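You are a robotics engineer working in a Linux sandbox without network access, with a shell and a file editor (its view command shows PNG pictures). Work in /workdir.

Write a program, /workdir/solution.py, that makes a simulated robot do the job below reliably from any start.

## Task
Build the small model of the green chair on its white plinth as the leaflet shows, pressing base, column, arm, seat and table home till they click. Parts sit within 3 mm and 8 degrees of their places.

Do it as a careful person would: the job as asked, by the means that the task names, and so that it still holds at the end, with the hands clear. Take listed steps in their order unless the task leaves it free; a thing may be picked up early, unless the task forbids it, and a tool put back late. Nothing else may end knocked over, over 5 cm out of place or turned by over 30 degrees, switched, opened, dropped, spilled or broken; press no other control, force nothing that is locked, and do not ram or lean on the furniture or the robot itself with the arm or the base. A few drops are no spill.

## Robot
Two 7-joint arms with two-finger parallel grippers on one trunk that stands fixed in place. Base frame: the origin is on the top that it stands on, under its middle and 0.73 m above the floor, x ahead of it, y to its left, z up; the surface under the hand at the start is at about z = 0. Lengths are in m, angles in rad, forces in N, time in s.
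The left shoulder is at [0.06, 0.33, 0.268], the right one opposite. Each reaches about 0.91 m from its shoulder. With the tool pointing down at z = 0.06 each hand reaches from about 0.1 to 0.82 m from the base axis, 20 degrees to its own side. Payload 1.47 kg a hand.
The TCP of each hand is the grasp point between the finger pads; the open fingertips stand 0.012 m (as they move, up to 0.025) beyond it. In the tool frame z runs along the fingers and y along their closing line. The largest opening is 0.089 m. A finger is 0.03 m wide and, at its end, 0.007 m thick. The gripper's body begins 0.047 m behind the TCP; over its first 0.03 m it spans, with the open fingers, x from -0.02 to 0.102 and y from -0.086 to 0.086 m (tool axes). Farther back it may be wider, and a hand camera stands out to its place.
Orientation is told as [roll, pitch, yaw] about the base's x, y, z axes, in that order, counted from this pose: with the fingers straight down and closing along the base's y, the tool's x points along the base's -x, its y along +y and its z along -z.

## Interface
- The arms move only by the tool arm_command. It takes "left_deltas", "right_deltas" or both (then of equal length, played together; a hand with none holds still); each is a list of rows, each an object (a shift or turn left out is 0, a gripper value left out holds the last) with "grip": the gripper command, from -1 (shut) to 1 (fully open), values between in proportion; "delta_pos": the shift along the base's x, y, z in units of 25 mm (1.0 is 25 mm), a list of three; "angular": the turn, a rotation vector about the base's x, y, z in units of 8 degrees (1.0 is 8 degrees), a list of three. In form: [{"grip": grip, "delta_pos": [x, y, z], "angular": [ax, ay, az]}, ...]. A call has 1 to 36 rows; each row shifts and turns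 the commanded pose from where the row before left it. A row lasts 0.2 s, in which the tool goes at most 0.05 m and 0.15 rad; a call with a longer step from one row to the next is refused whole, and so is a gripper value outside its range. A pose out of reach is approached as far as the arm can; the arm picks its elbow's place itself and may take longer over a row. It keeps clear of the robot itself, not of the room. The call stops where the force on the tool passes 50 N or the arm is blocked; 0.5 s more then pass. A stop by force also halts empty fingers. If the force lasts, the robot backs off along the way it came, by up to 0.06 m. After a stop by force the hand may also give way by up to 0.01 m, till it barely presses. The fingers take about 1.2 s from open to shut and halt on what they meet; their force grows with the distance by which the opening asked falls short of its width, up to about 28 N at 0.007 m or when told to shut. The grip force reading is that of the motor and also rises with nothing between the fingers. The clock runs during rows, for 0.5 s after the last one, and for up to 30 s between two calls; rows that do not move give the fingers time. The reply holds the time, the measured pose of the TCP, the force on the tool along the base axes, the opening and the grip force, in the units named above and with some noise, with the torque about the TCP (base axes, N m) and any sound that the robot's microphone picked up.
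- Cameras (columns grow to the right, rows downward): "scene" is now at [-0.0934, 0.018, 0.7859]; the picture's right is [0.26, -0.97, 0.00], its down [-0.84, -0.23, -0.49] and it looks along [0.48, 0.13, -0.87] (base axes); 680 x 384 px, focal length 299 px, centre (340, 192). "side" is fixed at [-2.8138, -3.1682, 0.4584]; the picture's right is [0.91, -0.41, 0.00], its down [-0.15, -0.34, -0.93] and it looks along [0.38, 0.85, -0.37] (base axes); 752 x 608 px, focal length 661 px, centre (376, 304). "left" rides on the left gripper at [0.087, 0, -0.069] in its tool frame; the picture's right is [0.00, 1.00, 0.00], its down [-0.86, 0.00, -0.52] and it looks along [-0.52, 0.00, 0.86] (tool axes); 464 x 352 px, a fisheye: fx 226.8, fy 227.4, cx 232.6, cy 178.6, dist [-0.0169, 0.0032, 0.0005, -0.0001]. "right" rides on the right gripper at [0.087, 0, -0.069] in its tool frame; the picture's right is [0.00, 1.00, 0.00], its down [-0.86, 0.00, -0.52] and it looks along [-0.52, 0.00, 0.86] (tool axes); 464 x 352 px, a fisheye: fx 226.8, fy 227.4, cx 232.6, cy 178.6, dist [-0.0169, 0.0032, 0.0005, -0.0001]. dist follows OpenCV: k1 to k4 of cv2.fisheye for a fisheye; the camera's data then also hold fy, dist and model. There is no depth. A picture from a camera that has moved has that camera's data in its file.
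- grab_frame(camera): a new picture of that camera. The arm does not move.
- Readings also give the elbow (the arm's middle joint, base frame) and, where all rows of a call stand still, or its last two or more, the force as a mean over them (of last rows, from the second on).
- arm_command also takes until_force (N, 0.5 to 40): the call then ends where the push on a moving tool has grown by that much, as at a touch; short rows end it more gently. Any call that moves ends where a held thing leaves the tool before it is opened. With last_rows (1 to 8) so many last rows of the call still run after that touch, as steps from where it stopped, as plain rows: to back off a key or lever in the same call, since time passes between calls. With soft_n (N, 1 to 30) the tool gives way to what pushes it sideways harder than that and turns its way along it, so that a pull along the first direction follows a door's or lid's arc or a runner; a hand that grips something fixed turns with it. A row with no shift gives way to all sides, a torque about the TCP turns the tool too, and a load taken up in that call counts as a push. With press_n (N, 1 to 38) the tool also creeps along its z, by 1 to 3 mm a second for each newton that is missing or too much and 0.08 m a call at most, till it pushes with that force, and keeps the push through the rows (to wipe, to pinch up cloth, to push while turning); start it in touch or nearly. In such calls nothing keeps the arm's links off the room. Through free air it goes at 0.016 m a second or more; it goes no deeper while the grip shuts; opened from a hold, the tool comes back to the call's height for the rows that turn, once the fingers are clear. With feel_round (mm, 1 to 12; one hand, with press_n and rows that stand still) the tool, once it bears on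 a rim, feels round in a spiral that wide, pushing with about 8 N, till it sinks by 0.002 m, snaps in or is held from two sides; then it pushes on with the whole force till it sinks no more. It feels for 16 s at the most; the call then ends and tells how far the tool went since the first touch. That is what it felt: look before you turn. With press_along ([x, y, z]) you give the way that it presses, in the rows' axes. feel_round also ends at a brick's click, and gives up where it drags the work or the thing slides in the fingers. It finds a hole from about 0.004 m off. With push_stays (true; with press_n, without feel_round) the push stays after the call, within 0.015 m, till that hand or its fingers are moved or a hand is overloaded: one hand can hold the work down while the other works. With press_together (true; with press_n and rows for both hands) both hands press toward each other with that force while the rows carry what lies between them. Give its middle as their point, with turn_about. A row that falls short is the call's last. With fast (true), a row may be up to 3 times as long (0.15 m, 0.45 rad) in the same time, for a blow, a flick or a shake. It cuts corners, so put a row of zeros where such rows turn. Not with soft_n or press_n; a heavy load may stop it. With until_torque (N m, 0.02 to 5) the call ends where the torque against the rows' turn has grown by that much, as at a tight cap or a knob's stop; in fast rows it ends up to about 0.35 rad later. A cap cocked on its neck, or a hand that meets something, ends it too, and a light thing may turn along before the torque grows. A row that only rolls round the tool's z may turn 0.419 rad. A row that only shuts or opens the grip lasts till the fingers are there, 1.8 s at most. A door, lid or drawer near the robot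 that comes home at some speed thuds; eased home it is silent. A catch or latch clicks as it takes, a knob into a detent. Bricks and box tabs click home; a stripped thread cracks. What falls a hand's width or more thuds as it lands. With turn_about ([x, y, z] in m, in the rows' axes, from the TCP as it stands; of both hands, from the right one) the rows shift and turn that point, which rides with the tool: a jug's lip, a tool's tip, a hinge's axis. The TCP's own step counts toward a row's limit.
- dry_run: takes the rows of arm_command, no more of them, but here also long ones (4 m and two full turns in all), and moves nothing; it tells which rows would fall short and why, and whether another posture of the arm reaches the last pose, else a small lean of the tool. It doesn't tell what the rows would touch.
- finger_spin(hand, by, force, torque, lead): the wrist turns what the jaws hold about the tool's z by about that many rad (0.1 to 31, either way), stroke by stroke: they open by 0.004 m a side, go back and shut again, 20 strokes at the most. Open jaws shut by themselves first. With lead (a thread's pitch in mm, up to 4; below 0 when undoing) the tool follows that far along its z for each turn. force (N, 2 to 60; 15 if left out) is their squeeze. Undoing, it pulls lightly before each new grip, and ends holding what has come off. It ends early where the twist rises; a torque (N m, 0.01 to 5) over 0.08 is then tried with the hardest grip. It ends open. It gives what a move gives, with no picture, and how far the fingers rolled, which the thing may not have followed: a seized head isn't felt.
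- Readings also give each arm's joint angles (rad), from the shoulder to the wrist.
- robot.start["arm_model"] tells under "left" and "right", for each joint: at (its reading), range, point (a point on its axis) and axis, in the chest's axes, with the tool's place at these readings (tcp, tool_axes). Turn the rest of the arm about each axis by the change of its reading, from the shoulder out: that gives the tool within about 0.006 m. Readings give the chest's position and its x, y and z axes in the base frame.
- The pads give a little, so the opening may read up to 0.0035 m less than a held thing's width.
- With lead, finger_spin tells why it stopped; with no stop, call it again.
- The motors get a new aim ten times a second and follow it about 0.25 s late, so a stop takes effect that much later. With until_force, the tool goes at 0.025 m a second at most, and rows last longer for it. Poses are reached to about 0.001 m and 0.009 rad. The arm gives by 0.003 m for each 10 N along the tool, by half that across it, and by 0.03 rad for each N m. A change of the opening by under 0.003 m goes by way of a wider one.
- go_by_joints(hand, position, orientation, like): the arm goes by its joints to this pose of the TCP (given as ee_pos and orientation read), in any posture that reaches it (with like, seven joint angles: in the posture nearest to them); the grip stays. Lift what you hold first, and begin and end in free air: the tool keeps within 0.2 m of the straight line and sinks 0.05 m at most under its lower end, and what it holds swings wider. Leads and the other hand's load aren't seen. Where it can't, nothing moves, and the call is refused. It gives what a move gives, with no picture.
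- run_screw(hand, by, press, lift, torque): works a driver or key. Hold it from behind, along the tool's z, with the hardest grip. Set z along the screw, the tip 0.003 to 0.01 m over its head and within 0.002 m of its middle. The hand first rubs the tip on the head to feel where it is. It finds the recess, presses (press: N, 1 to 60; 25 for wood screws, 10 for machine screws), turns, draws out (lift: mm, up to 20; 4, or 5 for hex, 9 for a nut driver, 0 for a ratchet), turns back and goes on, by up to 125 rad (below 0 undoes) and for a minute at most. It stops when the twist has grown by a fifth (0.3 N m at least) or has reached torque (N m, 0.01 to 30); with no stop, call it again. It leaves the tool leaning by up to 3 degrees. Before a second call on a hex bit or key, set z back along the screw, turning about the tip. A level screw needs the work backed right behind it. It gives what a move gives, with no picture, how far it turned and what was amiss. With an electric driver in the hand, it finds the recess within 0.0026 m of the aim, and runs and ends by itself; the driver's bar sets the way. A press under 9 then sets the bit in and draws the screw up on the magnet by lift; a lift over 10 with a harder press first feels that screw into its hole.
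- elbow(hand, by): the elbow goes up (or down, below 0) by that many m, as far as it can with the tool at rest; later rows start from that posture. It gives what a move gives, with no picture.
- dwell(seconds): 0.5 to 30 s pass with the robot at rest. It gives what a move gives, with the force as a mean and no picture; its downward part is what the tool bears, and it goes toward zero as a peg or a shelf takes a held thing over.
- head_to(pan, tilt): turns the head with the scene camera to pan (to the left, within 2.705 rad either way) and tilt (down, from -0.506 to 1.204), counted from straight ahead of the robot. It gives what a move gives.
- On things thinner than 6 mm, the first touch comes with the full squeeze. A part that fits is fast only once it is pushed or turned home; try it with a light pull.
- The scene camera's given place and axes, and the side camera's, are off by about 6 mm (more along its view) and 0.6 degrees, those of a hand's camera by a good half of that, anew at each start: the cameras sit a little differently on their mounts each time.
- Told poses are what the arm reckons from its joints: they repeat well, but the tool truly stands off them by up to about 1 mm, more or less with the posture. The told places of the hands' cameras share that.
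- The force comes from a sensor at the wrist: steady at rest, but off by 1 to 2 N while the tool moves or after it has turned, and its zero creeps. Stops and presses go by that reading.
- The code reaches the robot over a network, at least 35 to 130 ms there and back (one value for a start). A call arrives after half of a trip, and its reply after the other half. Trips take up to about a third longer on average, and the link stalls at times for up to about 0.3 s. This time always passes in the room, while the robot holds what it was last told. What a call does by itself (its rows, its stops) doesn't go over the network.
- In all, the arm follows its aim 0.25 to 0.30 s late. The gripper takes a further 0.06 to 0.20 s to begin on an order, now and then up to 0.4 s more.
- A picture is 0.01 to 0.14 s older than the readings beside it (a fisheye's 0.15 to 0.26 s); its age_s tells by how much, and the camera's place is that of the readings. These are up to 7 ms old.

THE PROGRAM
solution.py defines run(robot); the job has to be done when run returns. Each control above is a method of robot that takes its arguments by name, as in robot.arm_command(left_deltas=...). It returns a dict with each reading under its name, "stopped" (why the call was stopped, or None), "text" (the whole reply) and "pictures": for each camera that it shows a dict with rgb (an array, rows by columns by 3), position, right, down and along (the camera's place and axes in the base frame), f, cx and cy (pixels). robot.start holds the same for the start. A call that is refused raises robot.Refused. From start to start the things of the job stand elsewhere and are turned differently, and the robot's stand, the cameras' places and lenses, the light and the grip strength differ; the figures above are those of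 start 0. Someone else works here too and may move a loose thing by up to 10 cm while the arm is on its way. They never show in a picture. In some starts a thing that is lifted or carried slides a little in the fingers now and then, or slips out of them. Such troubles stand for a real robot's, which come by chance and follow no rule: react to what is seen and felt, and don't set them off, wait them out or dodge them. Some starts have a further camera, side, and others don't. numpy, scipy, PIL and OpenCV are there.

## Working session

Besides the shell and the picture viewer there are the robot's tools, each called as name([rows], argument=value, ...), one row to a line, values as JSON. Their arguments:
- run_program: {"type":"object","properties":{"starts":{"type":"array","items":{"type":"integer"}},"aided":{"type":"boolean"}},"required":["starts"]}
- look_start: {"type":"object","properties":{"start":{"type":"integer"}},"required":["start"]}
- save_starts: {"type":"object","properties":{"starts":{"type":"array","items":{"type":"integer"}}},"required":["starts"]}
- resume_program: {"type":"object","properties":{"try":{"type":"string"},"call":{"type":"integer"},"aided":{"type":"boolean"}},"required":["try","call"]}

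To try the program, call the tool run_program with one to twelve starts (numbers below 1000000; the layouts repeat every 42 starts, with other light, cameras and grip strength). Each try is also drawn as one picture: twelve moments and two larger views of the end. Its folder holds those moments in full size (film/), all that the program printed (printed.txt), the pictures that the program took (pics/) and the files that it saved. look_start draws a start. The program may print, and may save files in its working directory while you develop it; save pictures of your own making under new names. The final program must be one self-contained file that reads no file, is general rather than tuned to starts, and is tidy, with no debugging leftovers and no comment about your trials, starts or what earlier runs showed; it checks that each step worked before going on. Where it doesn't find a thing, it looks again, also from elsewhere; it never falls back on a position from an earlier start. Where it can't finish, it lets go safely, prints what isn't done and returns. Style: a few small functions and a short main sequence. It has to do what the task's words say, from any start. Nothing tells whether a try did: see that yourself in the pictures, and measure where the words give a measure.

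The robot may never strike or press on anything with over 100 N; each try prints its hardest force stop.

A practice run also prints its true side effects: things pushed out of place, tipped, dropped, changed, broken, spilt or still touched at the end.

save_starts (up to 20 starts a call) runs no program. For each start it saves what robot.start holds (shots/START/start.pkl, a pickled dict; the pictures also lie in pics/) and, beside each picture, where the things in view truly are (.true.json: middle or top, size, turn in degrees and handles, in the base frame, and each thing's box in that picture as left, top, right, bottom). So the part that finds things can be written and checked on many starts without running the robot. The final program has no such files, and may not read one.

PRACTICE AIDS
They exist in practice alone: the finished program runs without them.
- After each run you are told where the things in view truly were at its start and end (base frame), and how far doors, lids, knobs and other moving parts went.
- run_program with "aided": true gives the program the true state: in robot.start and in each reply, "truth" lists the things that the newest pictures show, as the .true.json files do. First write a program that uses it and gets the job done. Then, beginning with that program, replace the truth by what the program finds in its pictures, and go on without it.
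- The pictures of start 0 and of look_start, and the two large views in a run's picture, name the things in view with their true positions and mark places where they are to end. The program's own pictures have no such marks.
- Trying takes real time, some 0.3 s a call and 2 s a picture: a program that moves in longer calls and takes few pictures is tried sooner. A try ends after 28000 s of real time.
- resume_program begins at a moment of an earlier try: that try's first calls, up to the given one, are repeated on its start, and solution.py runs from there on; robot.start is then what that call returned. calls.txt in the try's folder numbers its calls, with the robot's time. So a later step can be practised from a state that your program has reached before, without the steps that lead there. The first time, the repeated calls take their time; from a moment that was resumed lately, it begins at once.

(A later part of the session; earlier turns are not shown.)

run_program(starts=[439815,157523,275373,523147,409024,711378])

```text
start 439815: the program ran to its end; ended at 1939 s after 1061 calls; force stops 0; side effects: none; picture: runs/060_start439815/film.png
truly, at the start (base frame, m): model castor middle [0.395, 0.224, 0.011], turned -152.0 degrees; model castor middle [0.166, -0.002, 0.011], turned -6.0 degrees; model castor middle [0.369, -0.017, 0.011], turned -41.0 degrees; model castor middle [0.283, 0.1, 0.011], turned 26.0 degrees; model castor middle [0.286, 0.203, 0.008], turned -90.0 degrees; model tablet middle [0.257, -0.074, 0.03], turned -88.0 degrees; model bottle middle [0.204, 0.023, 0.023], turned -178.0 degrees; model sign middle [0.209, -0.075, 0.027], turned -88.0 degrees; model star base middle [0.442, -0.131, 0.022],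 turned -90.0 degrees; model column middle [0.292, 0.436, 0.051], turned -85.0 degrees; model swing arm middle [0.127, 0.172, 0.043], turned -133.0 degrees; model seat middle [0.392, 0.322, 0.073], turned 179.0 degrees; model table middle [0.21, -0.237, 0.022], turned -92.0 degrees; leaflet middle [0.635, 0.104, 0.133], turned -90.0 degrees; model parts board middle [0.335, 0.369, 0.014], turned -85.0 degrees; castor strip middle [0.239, 0.104, 0.007], turned -90.0 degrees
truly, at the end (base frame, m): model castor middle [0.433, 0.18, 0.027], turned 124.0 degrees; model tablet middle [0.249, 0.098, 0.219], turned -89.0 degrees; model bottle middle [0.227, 0.161, 0.217], turned 168.0 degrees; model sign middle [0.31, 0.105, 0.031], turned -90.0 degrees; model star base middle [0.403, 0.1, 0.054], turned 126.0 degrees; model swing arm middle [0.37, 0.134, 0.155], turned -91.0 degrees; model seat middle [0.414, 0.104, 0.18], turned -90.0 degrees; model table middle [0.277, 0.112, 0.2], turned -90.0 degrees; lamp post middle [0.434, -0.401, 0.097], turned -90.0 degrees
truly, parts that move: display table bottle holder slides from 0 (shut) to 86 (open) mm: 0 at the start, 0 to 0 on the way, 0 at the end
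Trying again, as the castor slipped out of the fingers.
Trying again, as the castor slipped out of the fingers.
Trying again, as the castor had to be searched for.
The model is built.

start 157523: the program ran to its end; ended at 1836 s after 967 calls; force stops 0; side effects: none; picture: runs/060_start157523/film.png
truly, at the start (base frame, m): model castor middle [0.195, 0.254, 0.011], turned 169.0 degrees; model castor middle [0.298, 0.469, 0.011], turned 0.0 degrees; model castor middle [0.256, 0.155, 0.011], turned -88.0 degrees; model castor middle [0.177, 0.201, 0.011], turned 23.0 degrees; model castor middle [0.141, 0.11, 0.011], turned 94.0 degrees; model tablet middle [0.252, -0.082, 0.03], turned -93.0 degrees; model bottle middle [0.141, -0.09, 0.023], turned 156.0 degrees; model sign middle [0.204, -0.079, 0.027], turned -93.0 degrees; model star base middle [0.417, -0.156, 0.022], turned -93.0 degrees; model column middle [0.324, 0.419, 0.051], turned -90.0 degrees; model swing arm middle [0.231, 0.322, 0.015], turned 15.0 degrees; model seat middle [0.459, 0.063, 0.074], turned 18.0 degrees; model table middle [0.24, -0.211, 0.027], turned -93.0 degrees; leaflet middle [0.635, 0.104, 0.133], turned -90.0 degrees; model parts board middle [0.361, 0.349, 0.014], turned -90.0 degrees; castor strip middle [0.231, 0.112, 0.007], turned -77.0 degrees
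truly, at the end (base frame, m): model castor middle [0.433, 0.18, 0.027], turned -155.0 degrees; model castor middle [0.344, 0.151, 0.027], turned -74.0 degrees; model castor middle [0.489, 0.104, 0.027], turned 48.0 degrees; model tablet middle [0.248, 0.098, 0.219], turned -90.0 degrees; model bottle middle [0.226, 0.16, 0.217], turned -90.0 degrees; model sign middle [0.31, 0.104, 0.031], turned -90.0 degrees; model star base middle [0.411, 0.097, 0.054], turned -162.0 degrees; model swing arm middle [0.37, 0.133, 0.155], turned -90.0 degrees; model seat middle [0.414, 0.104, 0.18], turned -90.0 degrees; model table middle [0.276, 0.112, 0.2], turned -90.0 degrees; lamp post middle [0.434, -0.401, 0.097], turned -90.0 degrees
truly, parts that move: display table bottle holder slides from 0 (shut) to 86 (open) mm: 0 at the start, 0 to 0 on the way, 0 at the end
Trying again, as the castor has moved.
The model is built.

start 275373: the program ran to its end; ended at 1605 s after 901 calls; force stops 0; side effects: none; picture: runs/060_start275373/film.png
truly, at the start (base frame, m): model castor middle [0.201, 0.107, 0.011], turned 78.0 degrees; model castor middle [0.286, 0.012, 0.008], turned 86.0 degrees; model castor middle [0.147, -0.004, 0.011], turned -55.0 degrees; model castor middle [0.141, 0.188, 0.011], turned -81.0 degrees; model castor middle [0.227, 0.072, 0.024], turned 25.0 degrees; model tablet middle [0.276, -0.086, 0.03], turned -90.0 degrees; model bottle middle [0.158, -0.176, 0.023], turned 171.0 degrees; model sign middle [0.228, -0.086, 0.027], turned -90.0 degrees; model star base middle [0.442, -0.131, 0.022], turned -90.0 degrees; model column middle [0.324, 0.419, 0.051], turned -90.0 degrees; model swing arm middle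 [0.245, 0.387, 0.055], turned -110.0 degrees; model seat middle [0.41, 0.216, 0.075], turned 159.0 degrees; model table middle [0.272, -0.216, 0.027], turned -90.0 degrees; model table rest middle [0.274, -0.169, 0.014], turned -90.0 degrees; model parts board middle [0.361, 0.349, 0.014], turned -90.0 degrees; leaflet middle [0.635, 0.104, 0.133], turned -90.0 degrees
truly, at the end (base frame, m): model tablet middle [0.248, 0.099, 0.219], turned -90.0 degrees; model bottle middle [0.226, 0.159, 0.217], turned 103.0 degrees; model sign middle [0.31, 0.104, 0.031], turned -90.0 degrees; model star base middle [0.417, 0.104, 0.054], turned -90.0 degrees; model swing arm middle [0.37, 0.133, 0.155], turned -90.0 degrees; model seat middle [0.414, 0.104, 0.18], turned -91.0 degrees; model table middle [0.277, 0.112, 0.2], turned -90.0 degrees; lamp post middle [0.434, -0.401, 0.097], turned -90.0 degrees
truly, parts that move: display table bottle holder slides from 0 (shut) to 86 (open) mm: 0 at the start, 0 to 0 on the way, 0 at the end
The model is built.

start 523147: the program ran to its end; ended at 1546 s after 860 calls; force stops 0; side effects: none; picture: runs/060_start523147/film.png
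truly, at the start (base frame, m): model castor middle [0.139, 0.116, 0.011], turned 57.0 degrees; model castor middle [0.158, 0.196, 0.011], turned 164.0 degrees; model castor middle [0.136, 0.005, 0.011], turned -149.0 degrees; model castor middle [0.17, 0.355, 0.011], turned -150.0 degrees; model castor middle [0.209, 0.237, 0.023], turned -65.0 degrees; model tablet middle [0.286, 0.027, 0.03], turned -90.0 degrees; model bottle middle [0.291, 0.085, 0.023], turned -122.0 degrees; model sign middle [0.238, 0.027, 0.027], turned -90.0 degrees; model star base middle [0.442, -0.031, 0.022], turned -90.0 degrees; model column middle [0.324, 0.519, 0.051], turned -90.0 degrees; model swing arm middle [0.411, 0.52, 0.055], turned -108.0 degrees; model seat middle [0.438, 0.328, 0.066], turned -110.0 degrees; model table middle [0.18, -0.114, 0.01], turned -43.0 degrees; leaflet middle [0.635, 0.204, 0.133], turned -90.0 degrees; model table rest middle [0.284, -0.055, 0.014], turned -90.0 degrees; board marker middle [0.342, -0.239, 0.071], turned -90.0 degrees
truly, at the end (base frame, m): model castor middle [0.344, 0.251, 0.027], turned 66.0 degrees; model castor middle [0.434, 0.28, 0.027], turned 32.0 degrees; model castor middle [0.489, 0.204, 0.027], turned 134.0 degrees; model tablet middle [0.248, 0.199, 0.219], turned -90.0 degrees; model bottle middle [0.227, 0.261, 0.217], turned -173.0 degrees; model sign middle [0.31, 0.205, 0.031], turned 90.0 degrees; model star base middle [0.411, 0.211, 0.054], turned -18.0 degrees; model swing arm middle [0.37, 0.233, 0.155], turned -90.0 degrees; model seat middle [0.414, 0.204, 0.18], turned -90.0 degrees; model table middle [0.276, 0.212, 0.2], turned -90.0 degrees; lamp post middle [0.434, -0.301, 0.097], turned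 -90.0 degrees
truly, parts that move: display table bottle holder slides from 0 (shut) to 86 (open) mm: 0 at the start, 0 to 0 on the way, 0 at the end
The model is built.

start 409024: the program ran to its end; ended at 1471 s after 832 calls; force stops 0; side effects: none; picture: runs/060_start409024/film.png
truly, at the start (base frame, m): model castor middle [0.284, 0.111, 0.011], turned 167.0 degrees; model castor middle [0.201, 0.097, 0.011], turned 27.0 degrees; model castor middle [0.161, 0.086, 0.011], turned 159.0 degrees; model castor middle [0.137, 0.005, 0.011], turned 28.0 degrees; model castor middle [0.279, 0.019, 0.011], turned -120.0 degrees; model tablet middle [0.276, -0.086, 0.03], turned -90.0 degrees; model bottle middle [0.184, -0.03, 0.023], turned 6.0 degrees; model sign middle [0.228, -0.086, 0.027], turned -90.0 degrees; model star base middle [0.435, -0.113, 0.022], turned -87.0 degrees; model column middle [0.324, 0.419, 0.051], turned -90.0 degrees; model swing arm middle [0.188, 0.229, 0.015], turned -40.0 degrees; model seat middle [0.384, 0.236, 0.067], turned -90.0 degrees; model table middle [0.272, -0.215, 0.027], turned -90.0 degrees; model parts board middle [0.361, 0.349, 0.014], turned -90.0 degrees; model table rest middle [0.274, -0.168, 0.014], turned -90.0 degrees; board marker middle [0.342, -0.339, 0.071], turned -90.0 degrees
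truly, at the end (base frame, m): model tablet middle [0.248, 0.098, 0.219], turned -90.0 degrees; model bottle middle [0.226, 0.16, 0.217], turned -176.0 degrees; model sign middle [0.31, 0.104, 0.031], turned -90.0 degrees; model star base middle [0.417, 0.104, 0.054], turned -90.0 degrees; model swing arm middle [0.37, 0.133, 0.155], turned -90.0 degrees; model seat middle [0.414, 0.104, 0.18], turned -90.0 degrees; model table middle [0.277, 0.112, 0.2], turned -90.0 degrees; lamp post middle [0.434, -0.401, 0.097], turned -90.0 degrees
truly, parts that move: display table bottle holder slides from 0 (shut) to 86 (open) mm: 0 at the start, 0 to 0 on the way, 0 at the end
The model is built.

start 711378: the program ran to its end; ended at 1556 s after 864 calls; force stops 0; side effects: none; picture: runs/060_start711378/film.png
truly, at the start (base frame, m): model castor middle [0.304, 0.225, 0.011], turned 53.0 degrees; model castor middle [0.181, 0.269, 0.011], turned -78.0 degrees; model castor middle [0.189, 0.07, 0.011], turned -155.0 degrees; model castor middle [0.174, 0.198, 0.011], turned -98.0 degrees; model castor middle [0.137, -0.057, 0.011], turned -12.0 degrees; model tablet middle [0.272, -0.068, 0.03], turned -89.0 degrees; model bottle middle [0.166, -0.147, 0.023], turned 96.0 degrees; model sign middle [0.224, -0.069, 0.027], turned -89.0 degrees; model star base middle [0.433, -0.149, 0.022], turned -92.0 degrees; model column middle [0.324, 0.424, 0.051], turned -87.0 degrees; model swing arm middle [0.179, 0.339, 0.015], turned 169.0 degrees; model seat middle [0.451, 0.144, 0.075], turned 174.0 degrees; model table middle [0.27, -0.197, 0.027], turned -89.0 degrees; leaflet middle [0.634, 0.038, 0.133], turned -90.0 degrees;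 model parts board middle [0.365, 0.356, 0.014], turned -87.0 degrees; model table rest middle [0.271, -0.15, 0.014], turned -89.0 degrees
truly, at the end (base frame, m): model tablet middle [0.248, 0.097, 0.219], turned -90.0 degrees; model bottle middle [0.226, 0.16, 0.217], turned -4.0 degrees; model sign middle [0.31, 0.104, 0.031], turned -90.0 degrees; model star base middle [0.403, 0.109, 0.054], turned 54.0 degrees; model column middle [0.409, 0.104, 0.089], turned 0.0 degrees; model swing arm middle [0.37, 0.133, 0.155], turned -90.0 degrees; model seat middle [0.414, 0.104, 0.18], turned -91.0 degrees; model table middle [0.276, 0.112, 0.2], turned -90.0 degrees; lamp post middle [0.434, -0.401, 0.097], turned -90.0 degrees
Trying again, as the fingers did not close on the star base as they should.
The model is built.
```

```bash
cd /workdir; wc -l solution.py; cmp solution.py tmp/src_060* 2>&1 | head; ls tmp | grep src_06
```

```text
1923 solution.py
cmp: tmp/src_060: Is a directory
src_060
```

run_program(starts=[294509,597233,313842,616448])

```text
start 294509: the program ran to its end; ended at 2447 s after 1237 calls; force stops 0; side effects: none; picture: runs/061_start294509/film.png
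truly, at the start (base frame, m): model castor middle [0.15, -0.079, 0.011], turned -118.0 degrees; model castor middle [0.195, 0.235, 0.011], turned 111.0 degrees; model castor middle [0.187, 0.333, 0.011], turned 110.0 degrees; model castor middle [0.154, 0.214, 0.011], turned -47.0 degrees; model castor middle [0.164, -0.15, 0.011], turned -102.0 degrees; model tablet middle [0.276, -0.086, 0.03], turned -90.0 degrees; model bottle middle [0.181, -0.115, 0.023], turned 129.0 degrees; model sign middle [0.228, -0.086, 0.027], turned -90.0 degrees; model star base middle [0.436, -0.139, 0.022], turned -86.0 degrees; model column middle [0.338, 0.401, 0.051], turned -89.0 degrees; model swing arm middle [0.125, 0.016, 0.043], turned 20.0 degrees; model seat middle [0.445, 0.324, 0.077], turned -89.0 degrees; model table middle [0.317, 0.043, 0.022], turned -170.0 degrees; model parts board middle [0.377, 0.332, 0.014], turned -89.0 degrees; leaflet middle [0.635, 0.104, 0.133], turned -90.0 degrees; castor strip middle [0.239, 0.104, 0.007], turned -90.0 degrees
truly, at the end (base frame, m): model castor middle [0.195, 0.235, 0.011], turned 111.0 degrees; model castor middle [0.187, 0.333, 0.011], turned 110.0 degrees; model tablet middle [0.277, -0.082, 0.03], turned -91.0 degrees; model bottle middle [0.181, -0.115, 0.023], turned 129.0 degrees; model sign middle [0.295, 0.1, 0.032], turned 89.0 degrees; model star base middle [0.436, -0.139, 0.022], turned -86.0 degrees; model column middle [0.338, 0.401, 0.051], turned -89.0 degrees; model swing arm middle [0.125, 0.016, 0.043], turned 20.0 degrees; model seat middle [0.445, 0.324, 0.077], turned -89.0 degrees; model table middle [0.282, 0.079, 0.02], turned 174.0 degrees; lamp post middle [0.434, -0.401, 0.097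], turned -90.0 degrees
truly, parts that move: display table bottle holder slides from 0 (shut) to 86 (open) mm: 0 at the start, 0 to 0 on the way, 0 at the end
Trying again, as the fingers did not close on the table as they should.
Trying again, as something is in the way to the table.
Trying again, as something is in the way to the table.
Trying again, as the sign does not go into its place.
Trying again, as the sign slipped out of the fingers.
Trying again, as the sign does not go into its place.
Trying again, as the sign had to be searched for.
Trying again, as the sign does not go into its place.
Trying again, as the sign does not go into its place.
Trying again, as the sign does not go into its place.
Trying again, as the sign had to be searched for.
Trying again, as the sign does not go into its place.
Trying again, as the sign does not go into its place.
Trying again, as there is no way to the sign.
Trying again, as the sign had to be searched for.
Trying again, as the sign does not go into its place.
Trying again, as the sign does not go into its place.
Trying again, as the sign slipped out of the fingers.
Stopped, as the sign had to be searched for. Not built in: sign, castor, castor, castor, castor, castor, star base, column, swing arm, seat, table, tablet, bottle

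start 597233: the program ran to its end; ended at 1966 s after 1045 calls; force stops 0; side effects: none; picture: runs/061_start597233/film.png
truly, at the start (base frame, m): model castor middle [0.178, 0.213, 0.011], turned 41.0 degrees; model castor middle [0.285, 0.11, 0.011], turned 67.0 degrees; model castor middle [0.161, -0.077, 0.011], turned -142.0 degrees; model castor middle [0.221, 0.176, 0.023], turned -156.0 degrees; model castor middle [0.181, 0.259, 0.011], turned -110.0 degrees; model tablet middle [0.259, -0.08, 0.03], turned -90.0 degrees; model bottle middle [0.167, 0.145, 0.023], turned 168.0 degrees; model sign middle [0.211, -0.079, 0.027], turned -90.0 degrees; model star base middle [0.435, -0.167, 0.022], turned -91.0 degrees; model column middle [0.332, 0.437, 0.051], turned -93.0 degrees; model swing arm middle [0.328, 0.358, 0.055], turned 106.0 degrees; model seat middle [0.465, 0.418, 0.071], turned -5.0 degrees; model table middle [0.254, -0.209, 0.027], turned -90.0 degrees; model parts board middle [0.366, 0.365, 0.014], turned -93.0 degrees; leaflet middle [0.635, 0.104, 0.133], turned -90.0 degrees; castor strip middle [0.239, 0.104, 0.007], turned -90.0 degrees
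truly, at the end (base frame, m): model castor middle [0.434, 0.18, 0.027], turned -98.0 degrees; model castor middle [0.344, 0.15, 0.027], turned 9.0 degrees; model castor middle [0.488, 0.104, 0.027], turned -24.0 degrees; model tablet middle [0.248, 0.097, 0.219], turned -90.0 degrees; model bottle middle [0.226, 0.16, 0.217], turned -122.0 degrees; model sign middle [0.31, 0.105, 0.031], turned -90.0 degrees; model star base middle [0.403, 0.1, 0.054], turned 126.0 degrees; model swing arm middle [0.37, 0.133, 0.155], turned -90.0 degrees; model seat middle [0.414, 0.104, 0.18], turned -90.0 degrees; model table middle [0.276, 0.111, 0.2], turned -90.0 degrees; lamp post middle [0.434, -0.401, 0.097], turned -90.0 degrees
truly, parts that move: display table bottle holder slides from 0 (shut) to 86 (open) mm: 0 at the start, 0 to 0 on the way, 0 at the end
Trying again, as the seat did not slide.
Trying again, as the seat did not slide.
Trying again, as the seat did not slide.
Trying again, as the seat had to be searched for.
The model is built.

start 313842: the program ran to its end; ended at 2364 s after 1266 calls; force stops 0; side effects: none; picture: runs/061_start313842/film.png
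truly, at the start (base frame, m): model castor middle [0.191, 0.372, 0.011], turned 98.0 degrees; model castor middle [0.175, -0.002, 0.011], turned -43.0 degrees; model castor middle [0.135, 0.074, 0.011], turned -64.0 degrees; model castor middle [0.173, 0.338, 0.011], turned -22.0 degrees; model castor middle [0.15, -0.04, 0.011], turned -146.0 degrees; model tablet middle [0.281, -0.074, 0.03], turned -94.0 degrees; model bottle middle [0.182, 0.191, 0.023], turned -86.0 degrees; model sign middle [0.233, -0.071, 0.027], turned -94.0 degrees; model star base middle [0.442, -0.131, 0.022], turned -90.0 degrees; model column middle [0.322, 0.419, 0.052], turned -90.0 degrees; model swing arm middle [0.401, 0.274, 0.055], turned -117.0 degrees; model seat middle [0.448, 0.408, 0.07], turned 89.0 degrees; model table middle [0.268, -0.203, 0.027], turned -94.0 degrees; leaflet middle [0.635, 0.104, 0.133], turned -90.0 degrees; model parts board middle [0.362, 0.349, 0.014], turned -90.0 degrees; castor strip middle [0.239, 0.104, 0.007], turned -90.0 degrees
truly, at the end (base frame, m): model tablet middle [0.249, 0.096, 0.219], turned -89.0 degrees; model bottle middle [0.227, 0.157, 0.217], turned -80.0 degrees; model sign middle [0.31, 0.103, 0.031], turned -90.0 degrees; model star base middle [0.411, 0.111, 0.054], turned -18.0 degrees; model swing arm middle [0.37, 0.133, 0.155], turned -90.0 degrees; model seat middle [0.414, 0.104, 0.18], turned -90.0 degrees; model table middle [0.277, 0.11, 0.2], turned -89.0 degrees; lamp post middle [0.434, -0.401, 0.097], turned -90.0 degrees
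truly, parts that move: display table bottle holder slides from 0 (shut) to 86 (open) mm: 0 at the start, 0 to 0 on the way, 0 at the end
Trying again, as the castor slipped out of the fingers.
Trying again, as the castor had to be searched for.
Trying again, as the swing arm slipped out of the fingers.
Trying again, as the bottle slipped out of the fingers.
The model is built.

start 616448: the program ran to its end; ended at 1585 s after 846 calls; force stops 0; side effects: none; picture: runs/061_start616448/film.png
truly, at the start (base frame, m): model castor middle [0.256, 0.16, 0.023], turned 26.0 degrees; model castor middle [0.184, 0.057, 0.011], turned -68.0 degrees; model castor middle [0.16, 0.268, 0.011], turned -2.0 degrees; model castor middle [0.153, 0.196, 0.011], turned 166.0 degrees; model castor middle [0.139, -0.003, 0.011], turned -5.0 degrees; model tablet middle [0.276, -0.086, 0.03], turned -90.0 degrees; model bottle middle [0.272, -0.032, 0.023], turned 5.0 degrees; model sign middle [0.228, -0.086, 0.027], turned -90.0 degrees; model star base middle [0.439, -0.111, 0.022], turned -92.0 degrees; model column middle [0.308, 0.408, 0.051], turned -88.0 degrees; model swing arm middle [0.267, 0.295, 0.056], turned -88.0 degrees; model seat middle [0.416, 0.332, 0.077], turned -88.0 degrees; model table middle [0.207, -0.205, 0.017], turned -174.0 degrees; leaflet middle [0.634, 0.01, 0.133], turned -90.0 degrees; model parts board middle [0.348, 0.339, 0.014], turned -88.0 degrees; castor strip middle [0.239, 0.104, 0.007], turned -90.0 degrees
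truly, at the end (base frame, m): model castor middle [0.434, 0.18, 0.027], turned 17.0 degrees; model castor middle [0.344, 0.152, 0.027], turned 52.0 degrees; model castor middle [0.488, 0.104, 0.027], turned 3.0 degrees; model tablet middle [0.247, 0.098, 0.219], turned -90.0 degrees; model bottle middle [0.225, 0.161, 0.217], turned -81.0 degrees; model sign middle [0.31, 0.105, 0.031], turned -90.0 degrees; model star base middle [0.403, 0.109, 0.054], turned 54.0 degrees; model column middle [0.409, 0.104, 0.089], turned 90.0 degrees; model swing arm middle [0.37, 0.133, 0.155], turned -90.0 degrees; model seat middle [0.414, 0.104, 0.18], turned -91.0 degrees; model table middle [0.276, 0.112, 0.2], turned -90.0 degrees; lamp post middle [0.434, -0.401, 0.097], turned -90.0 degrees
Trying again, as no hand can grasp the bottle.
The model is built.
```

View /workdir/runs/061_start294509/film.png

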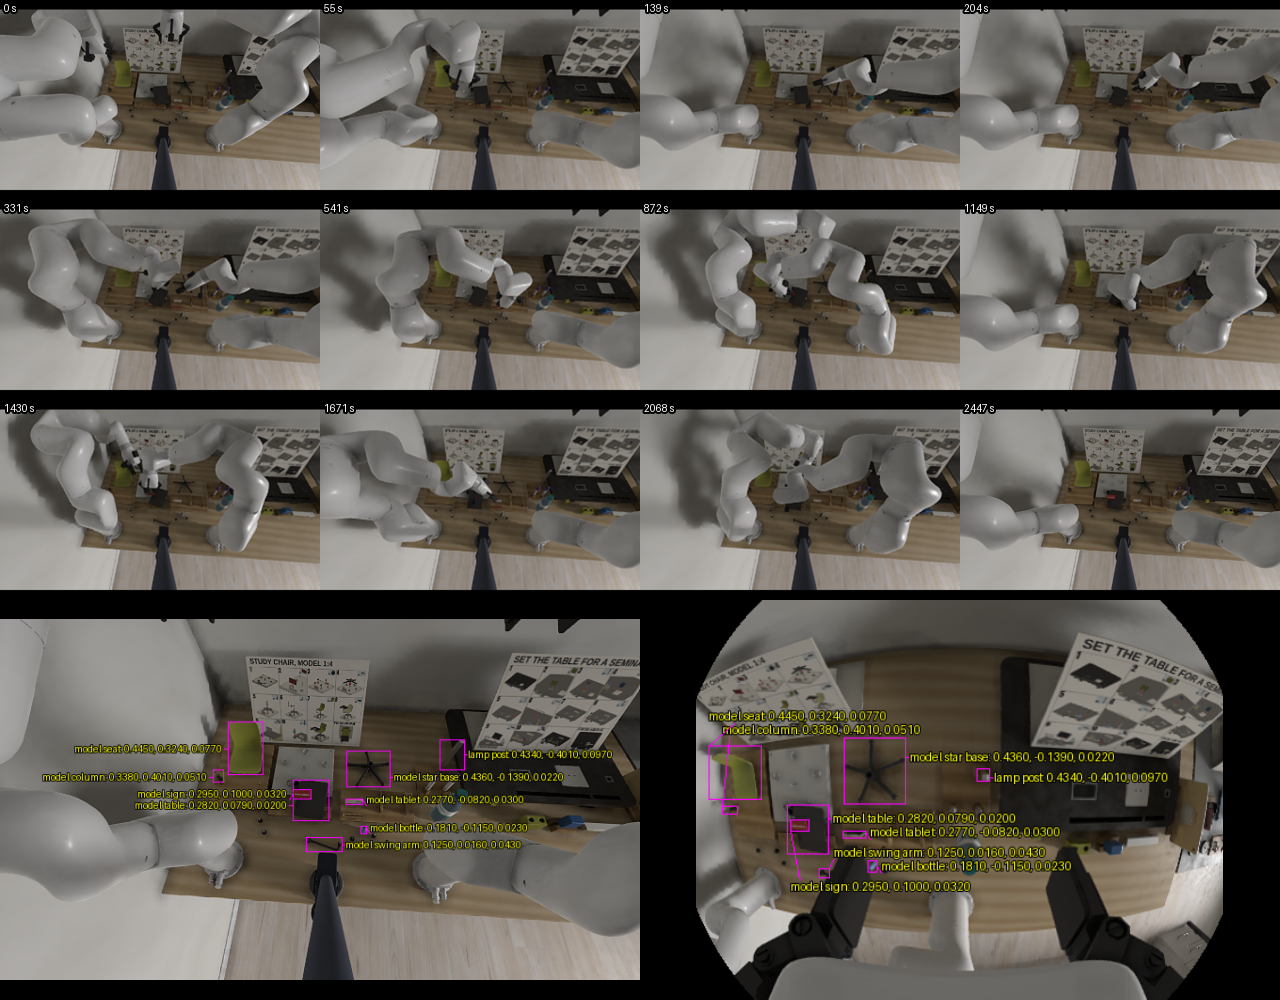

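View /workdir/runs/061_start313842/film.png

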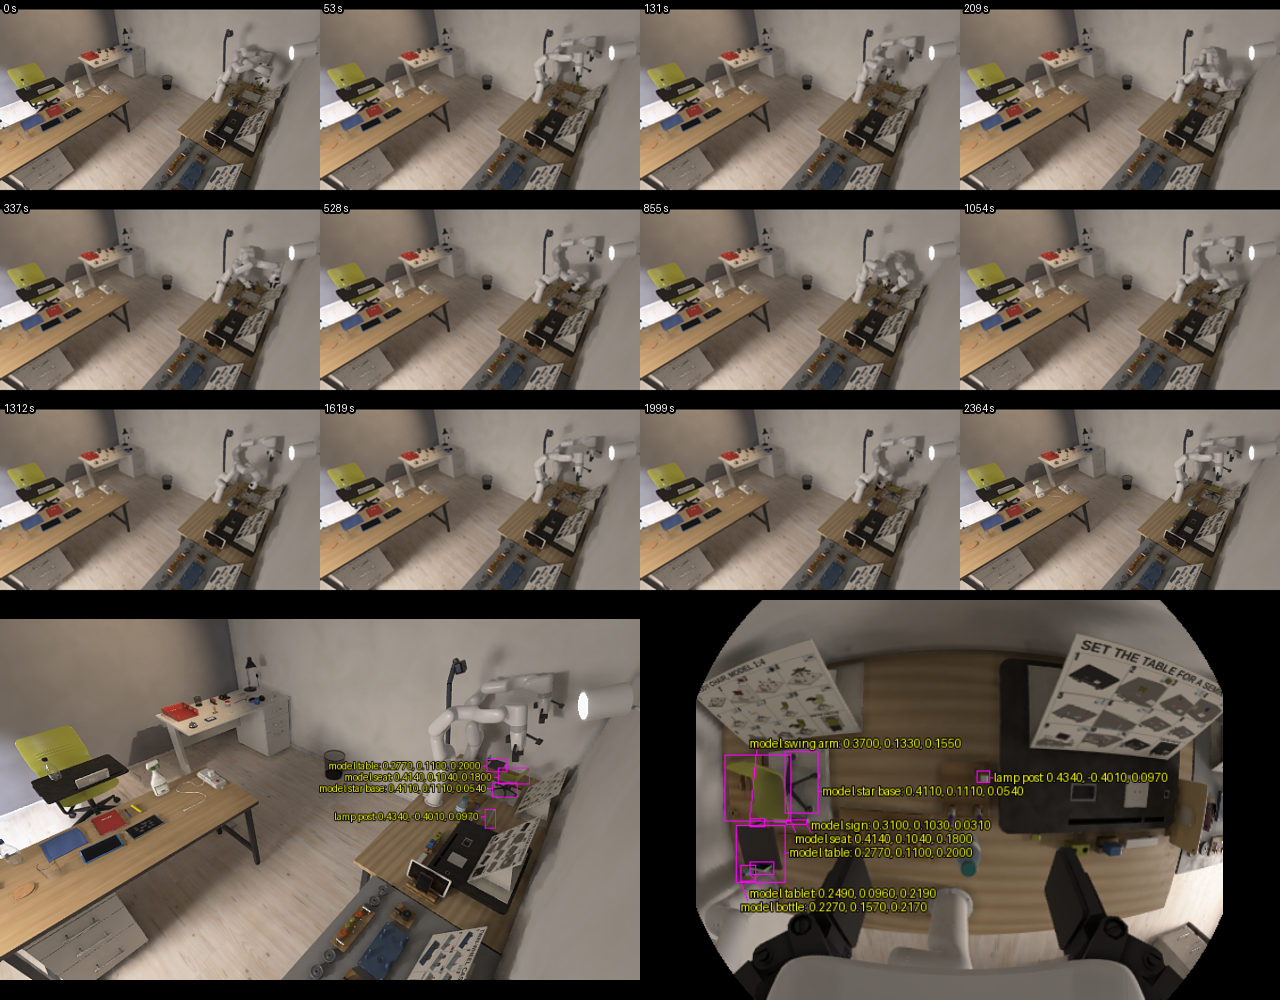

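View /workdir/runs/061_start597233/film.png

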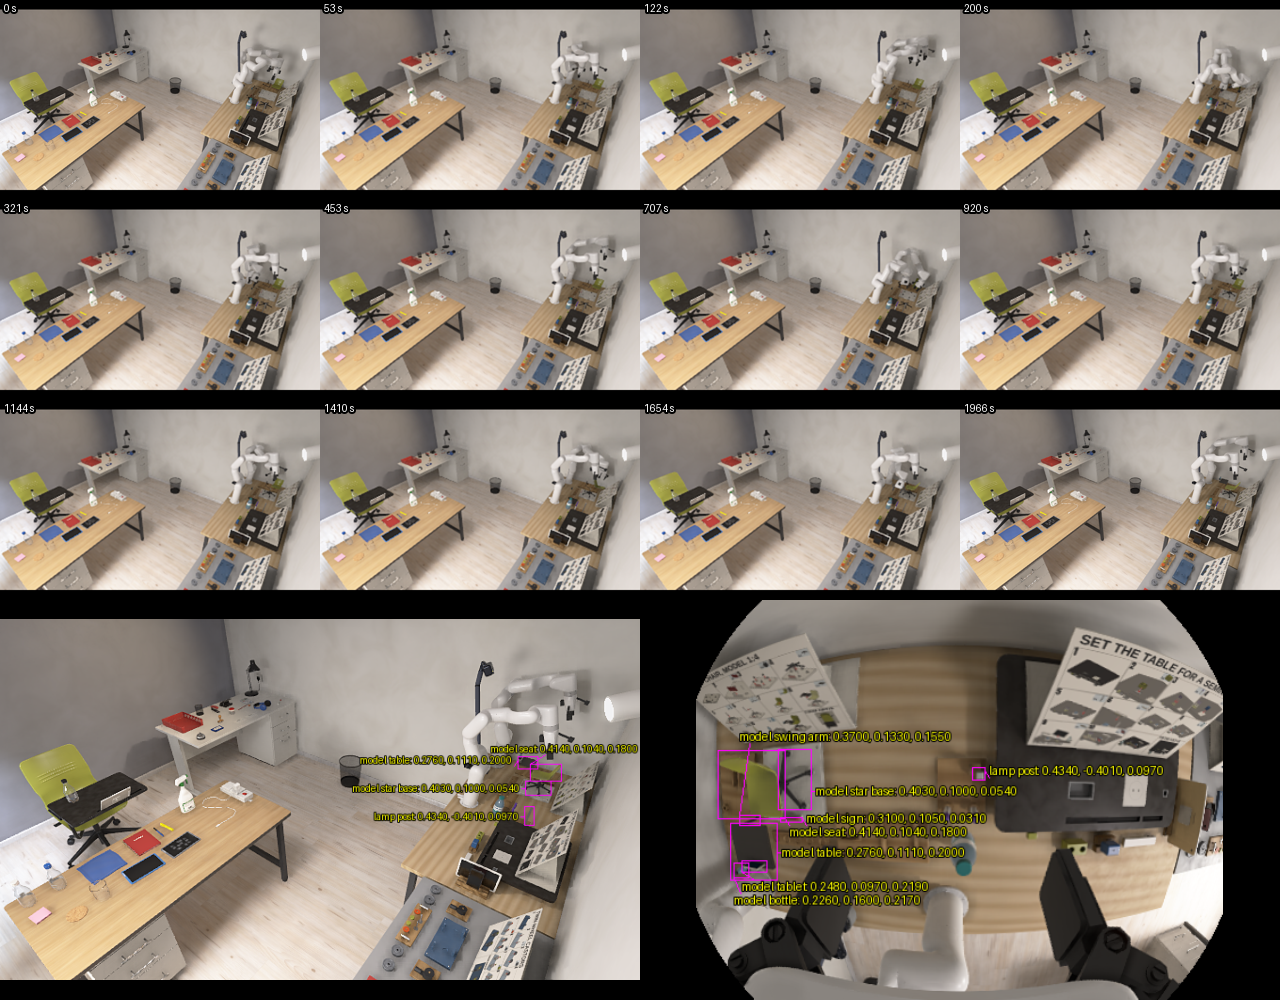

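View /workdir/runs/061_start616448/film.png

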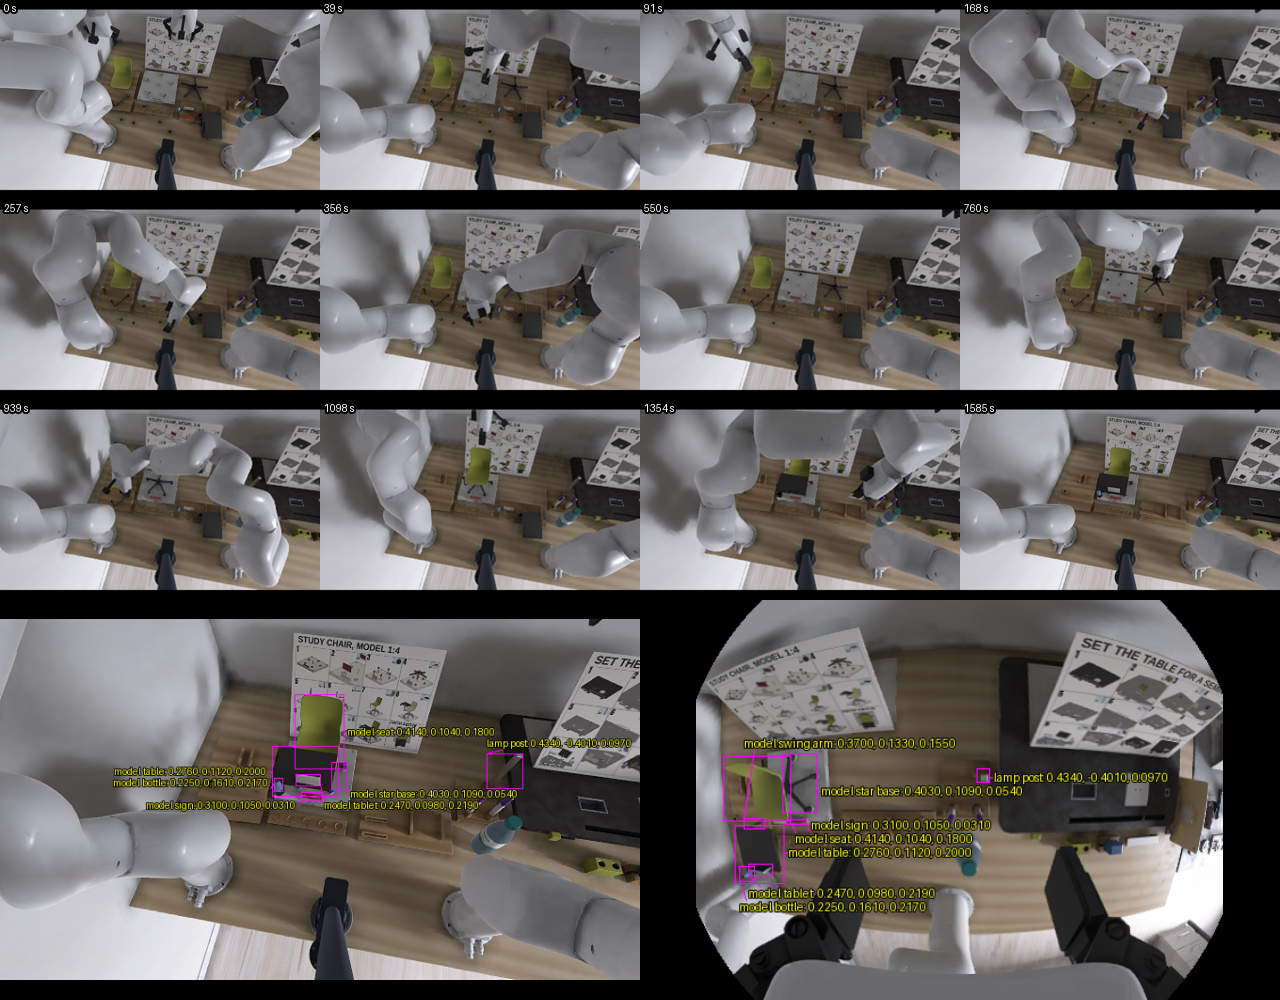

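```bash
cd /workdir; ls -l solution.py; python -m py_compile solution.py && echo ok; grep -nE "open\(|pickle|truth|imwrite|\.save\(" solution.py | head
```

```text
-rw-r--r-- 1 agent agent 103998 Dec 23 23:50 solution.py
ok
```

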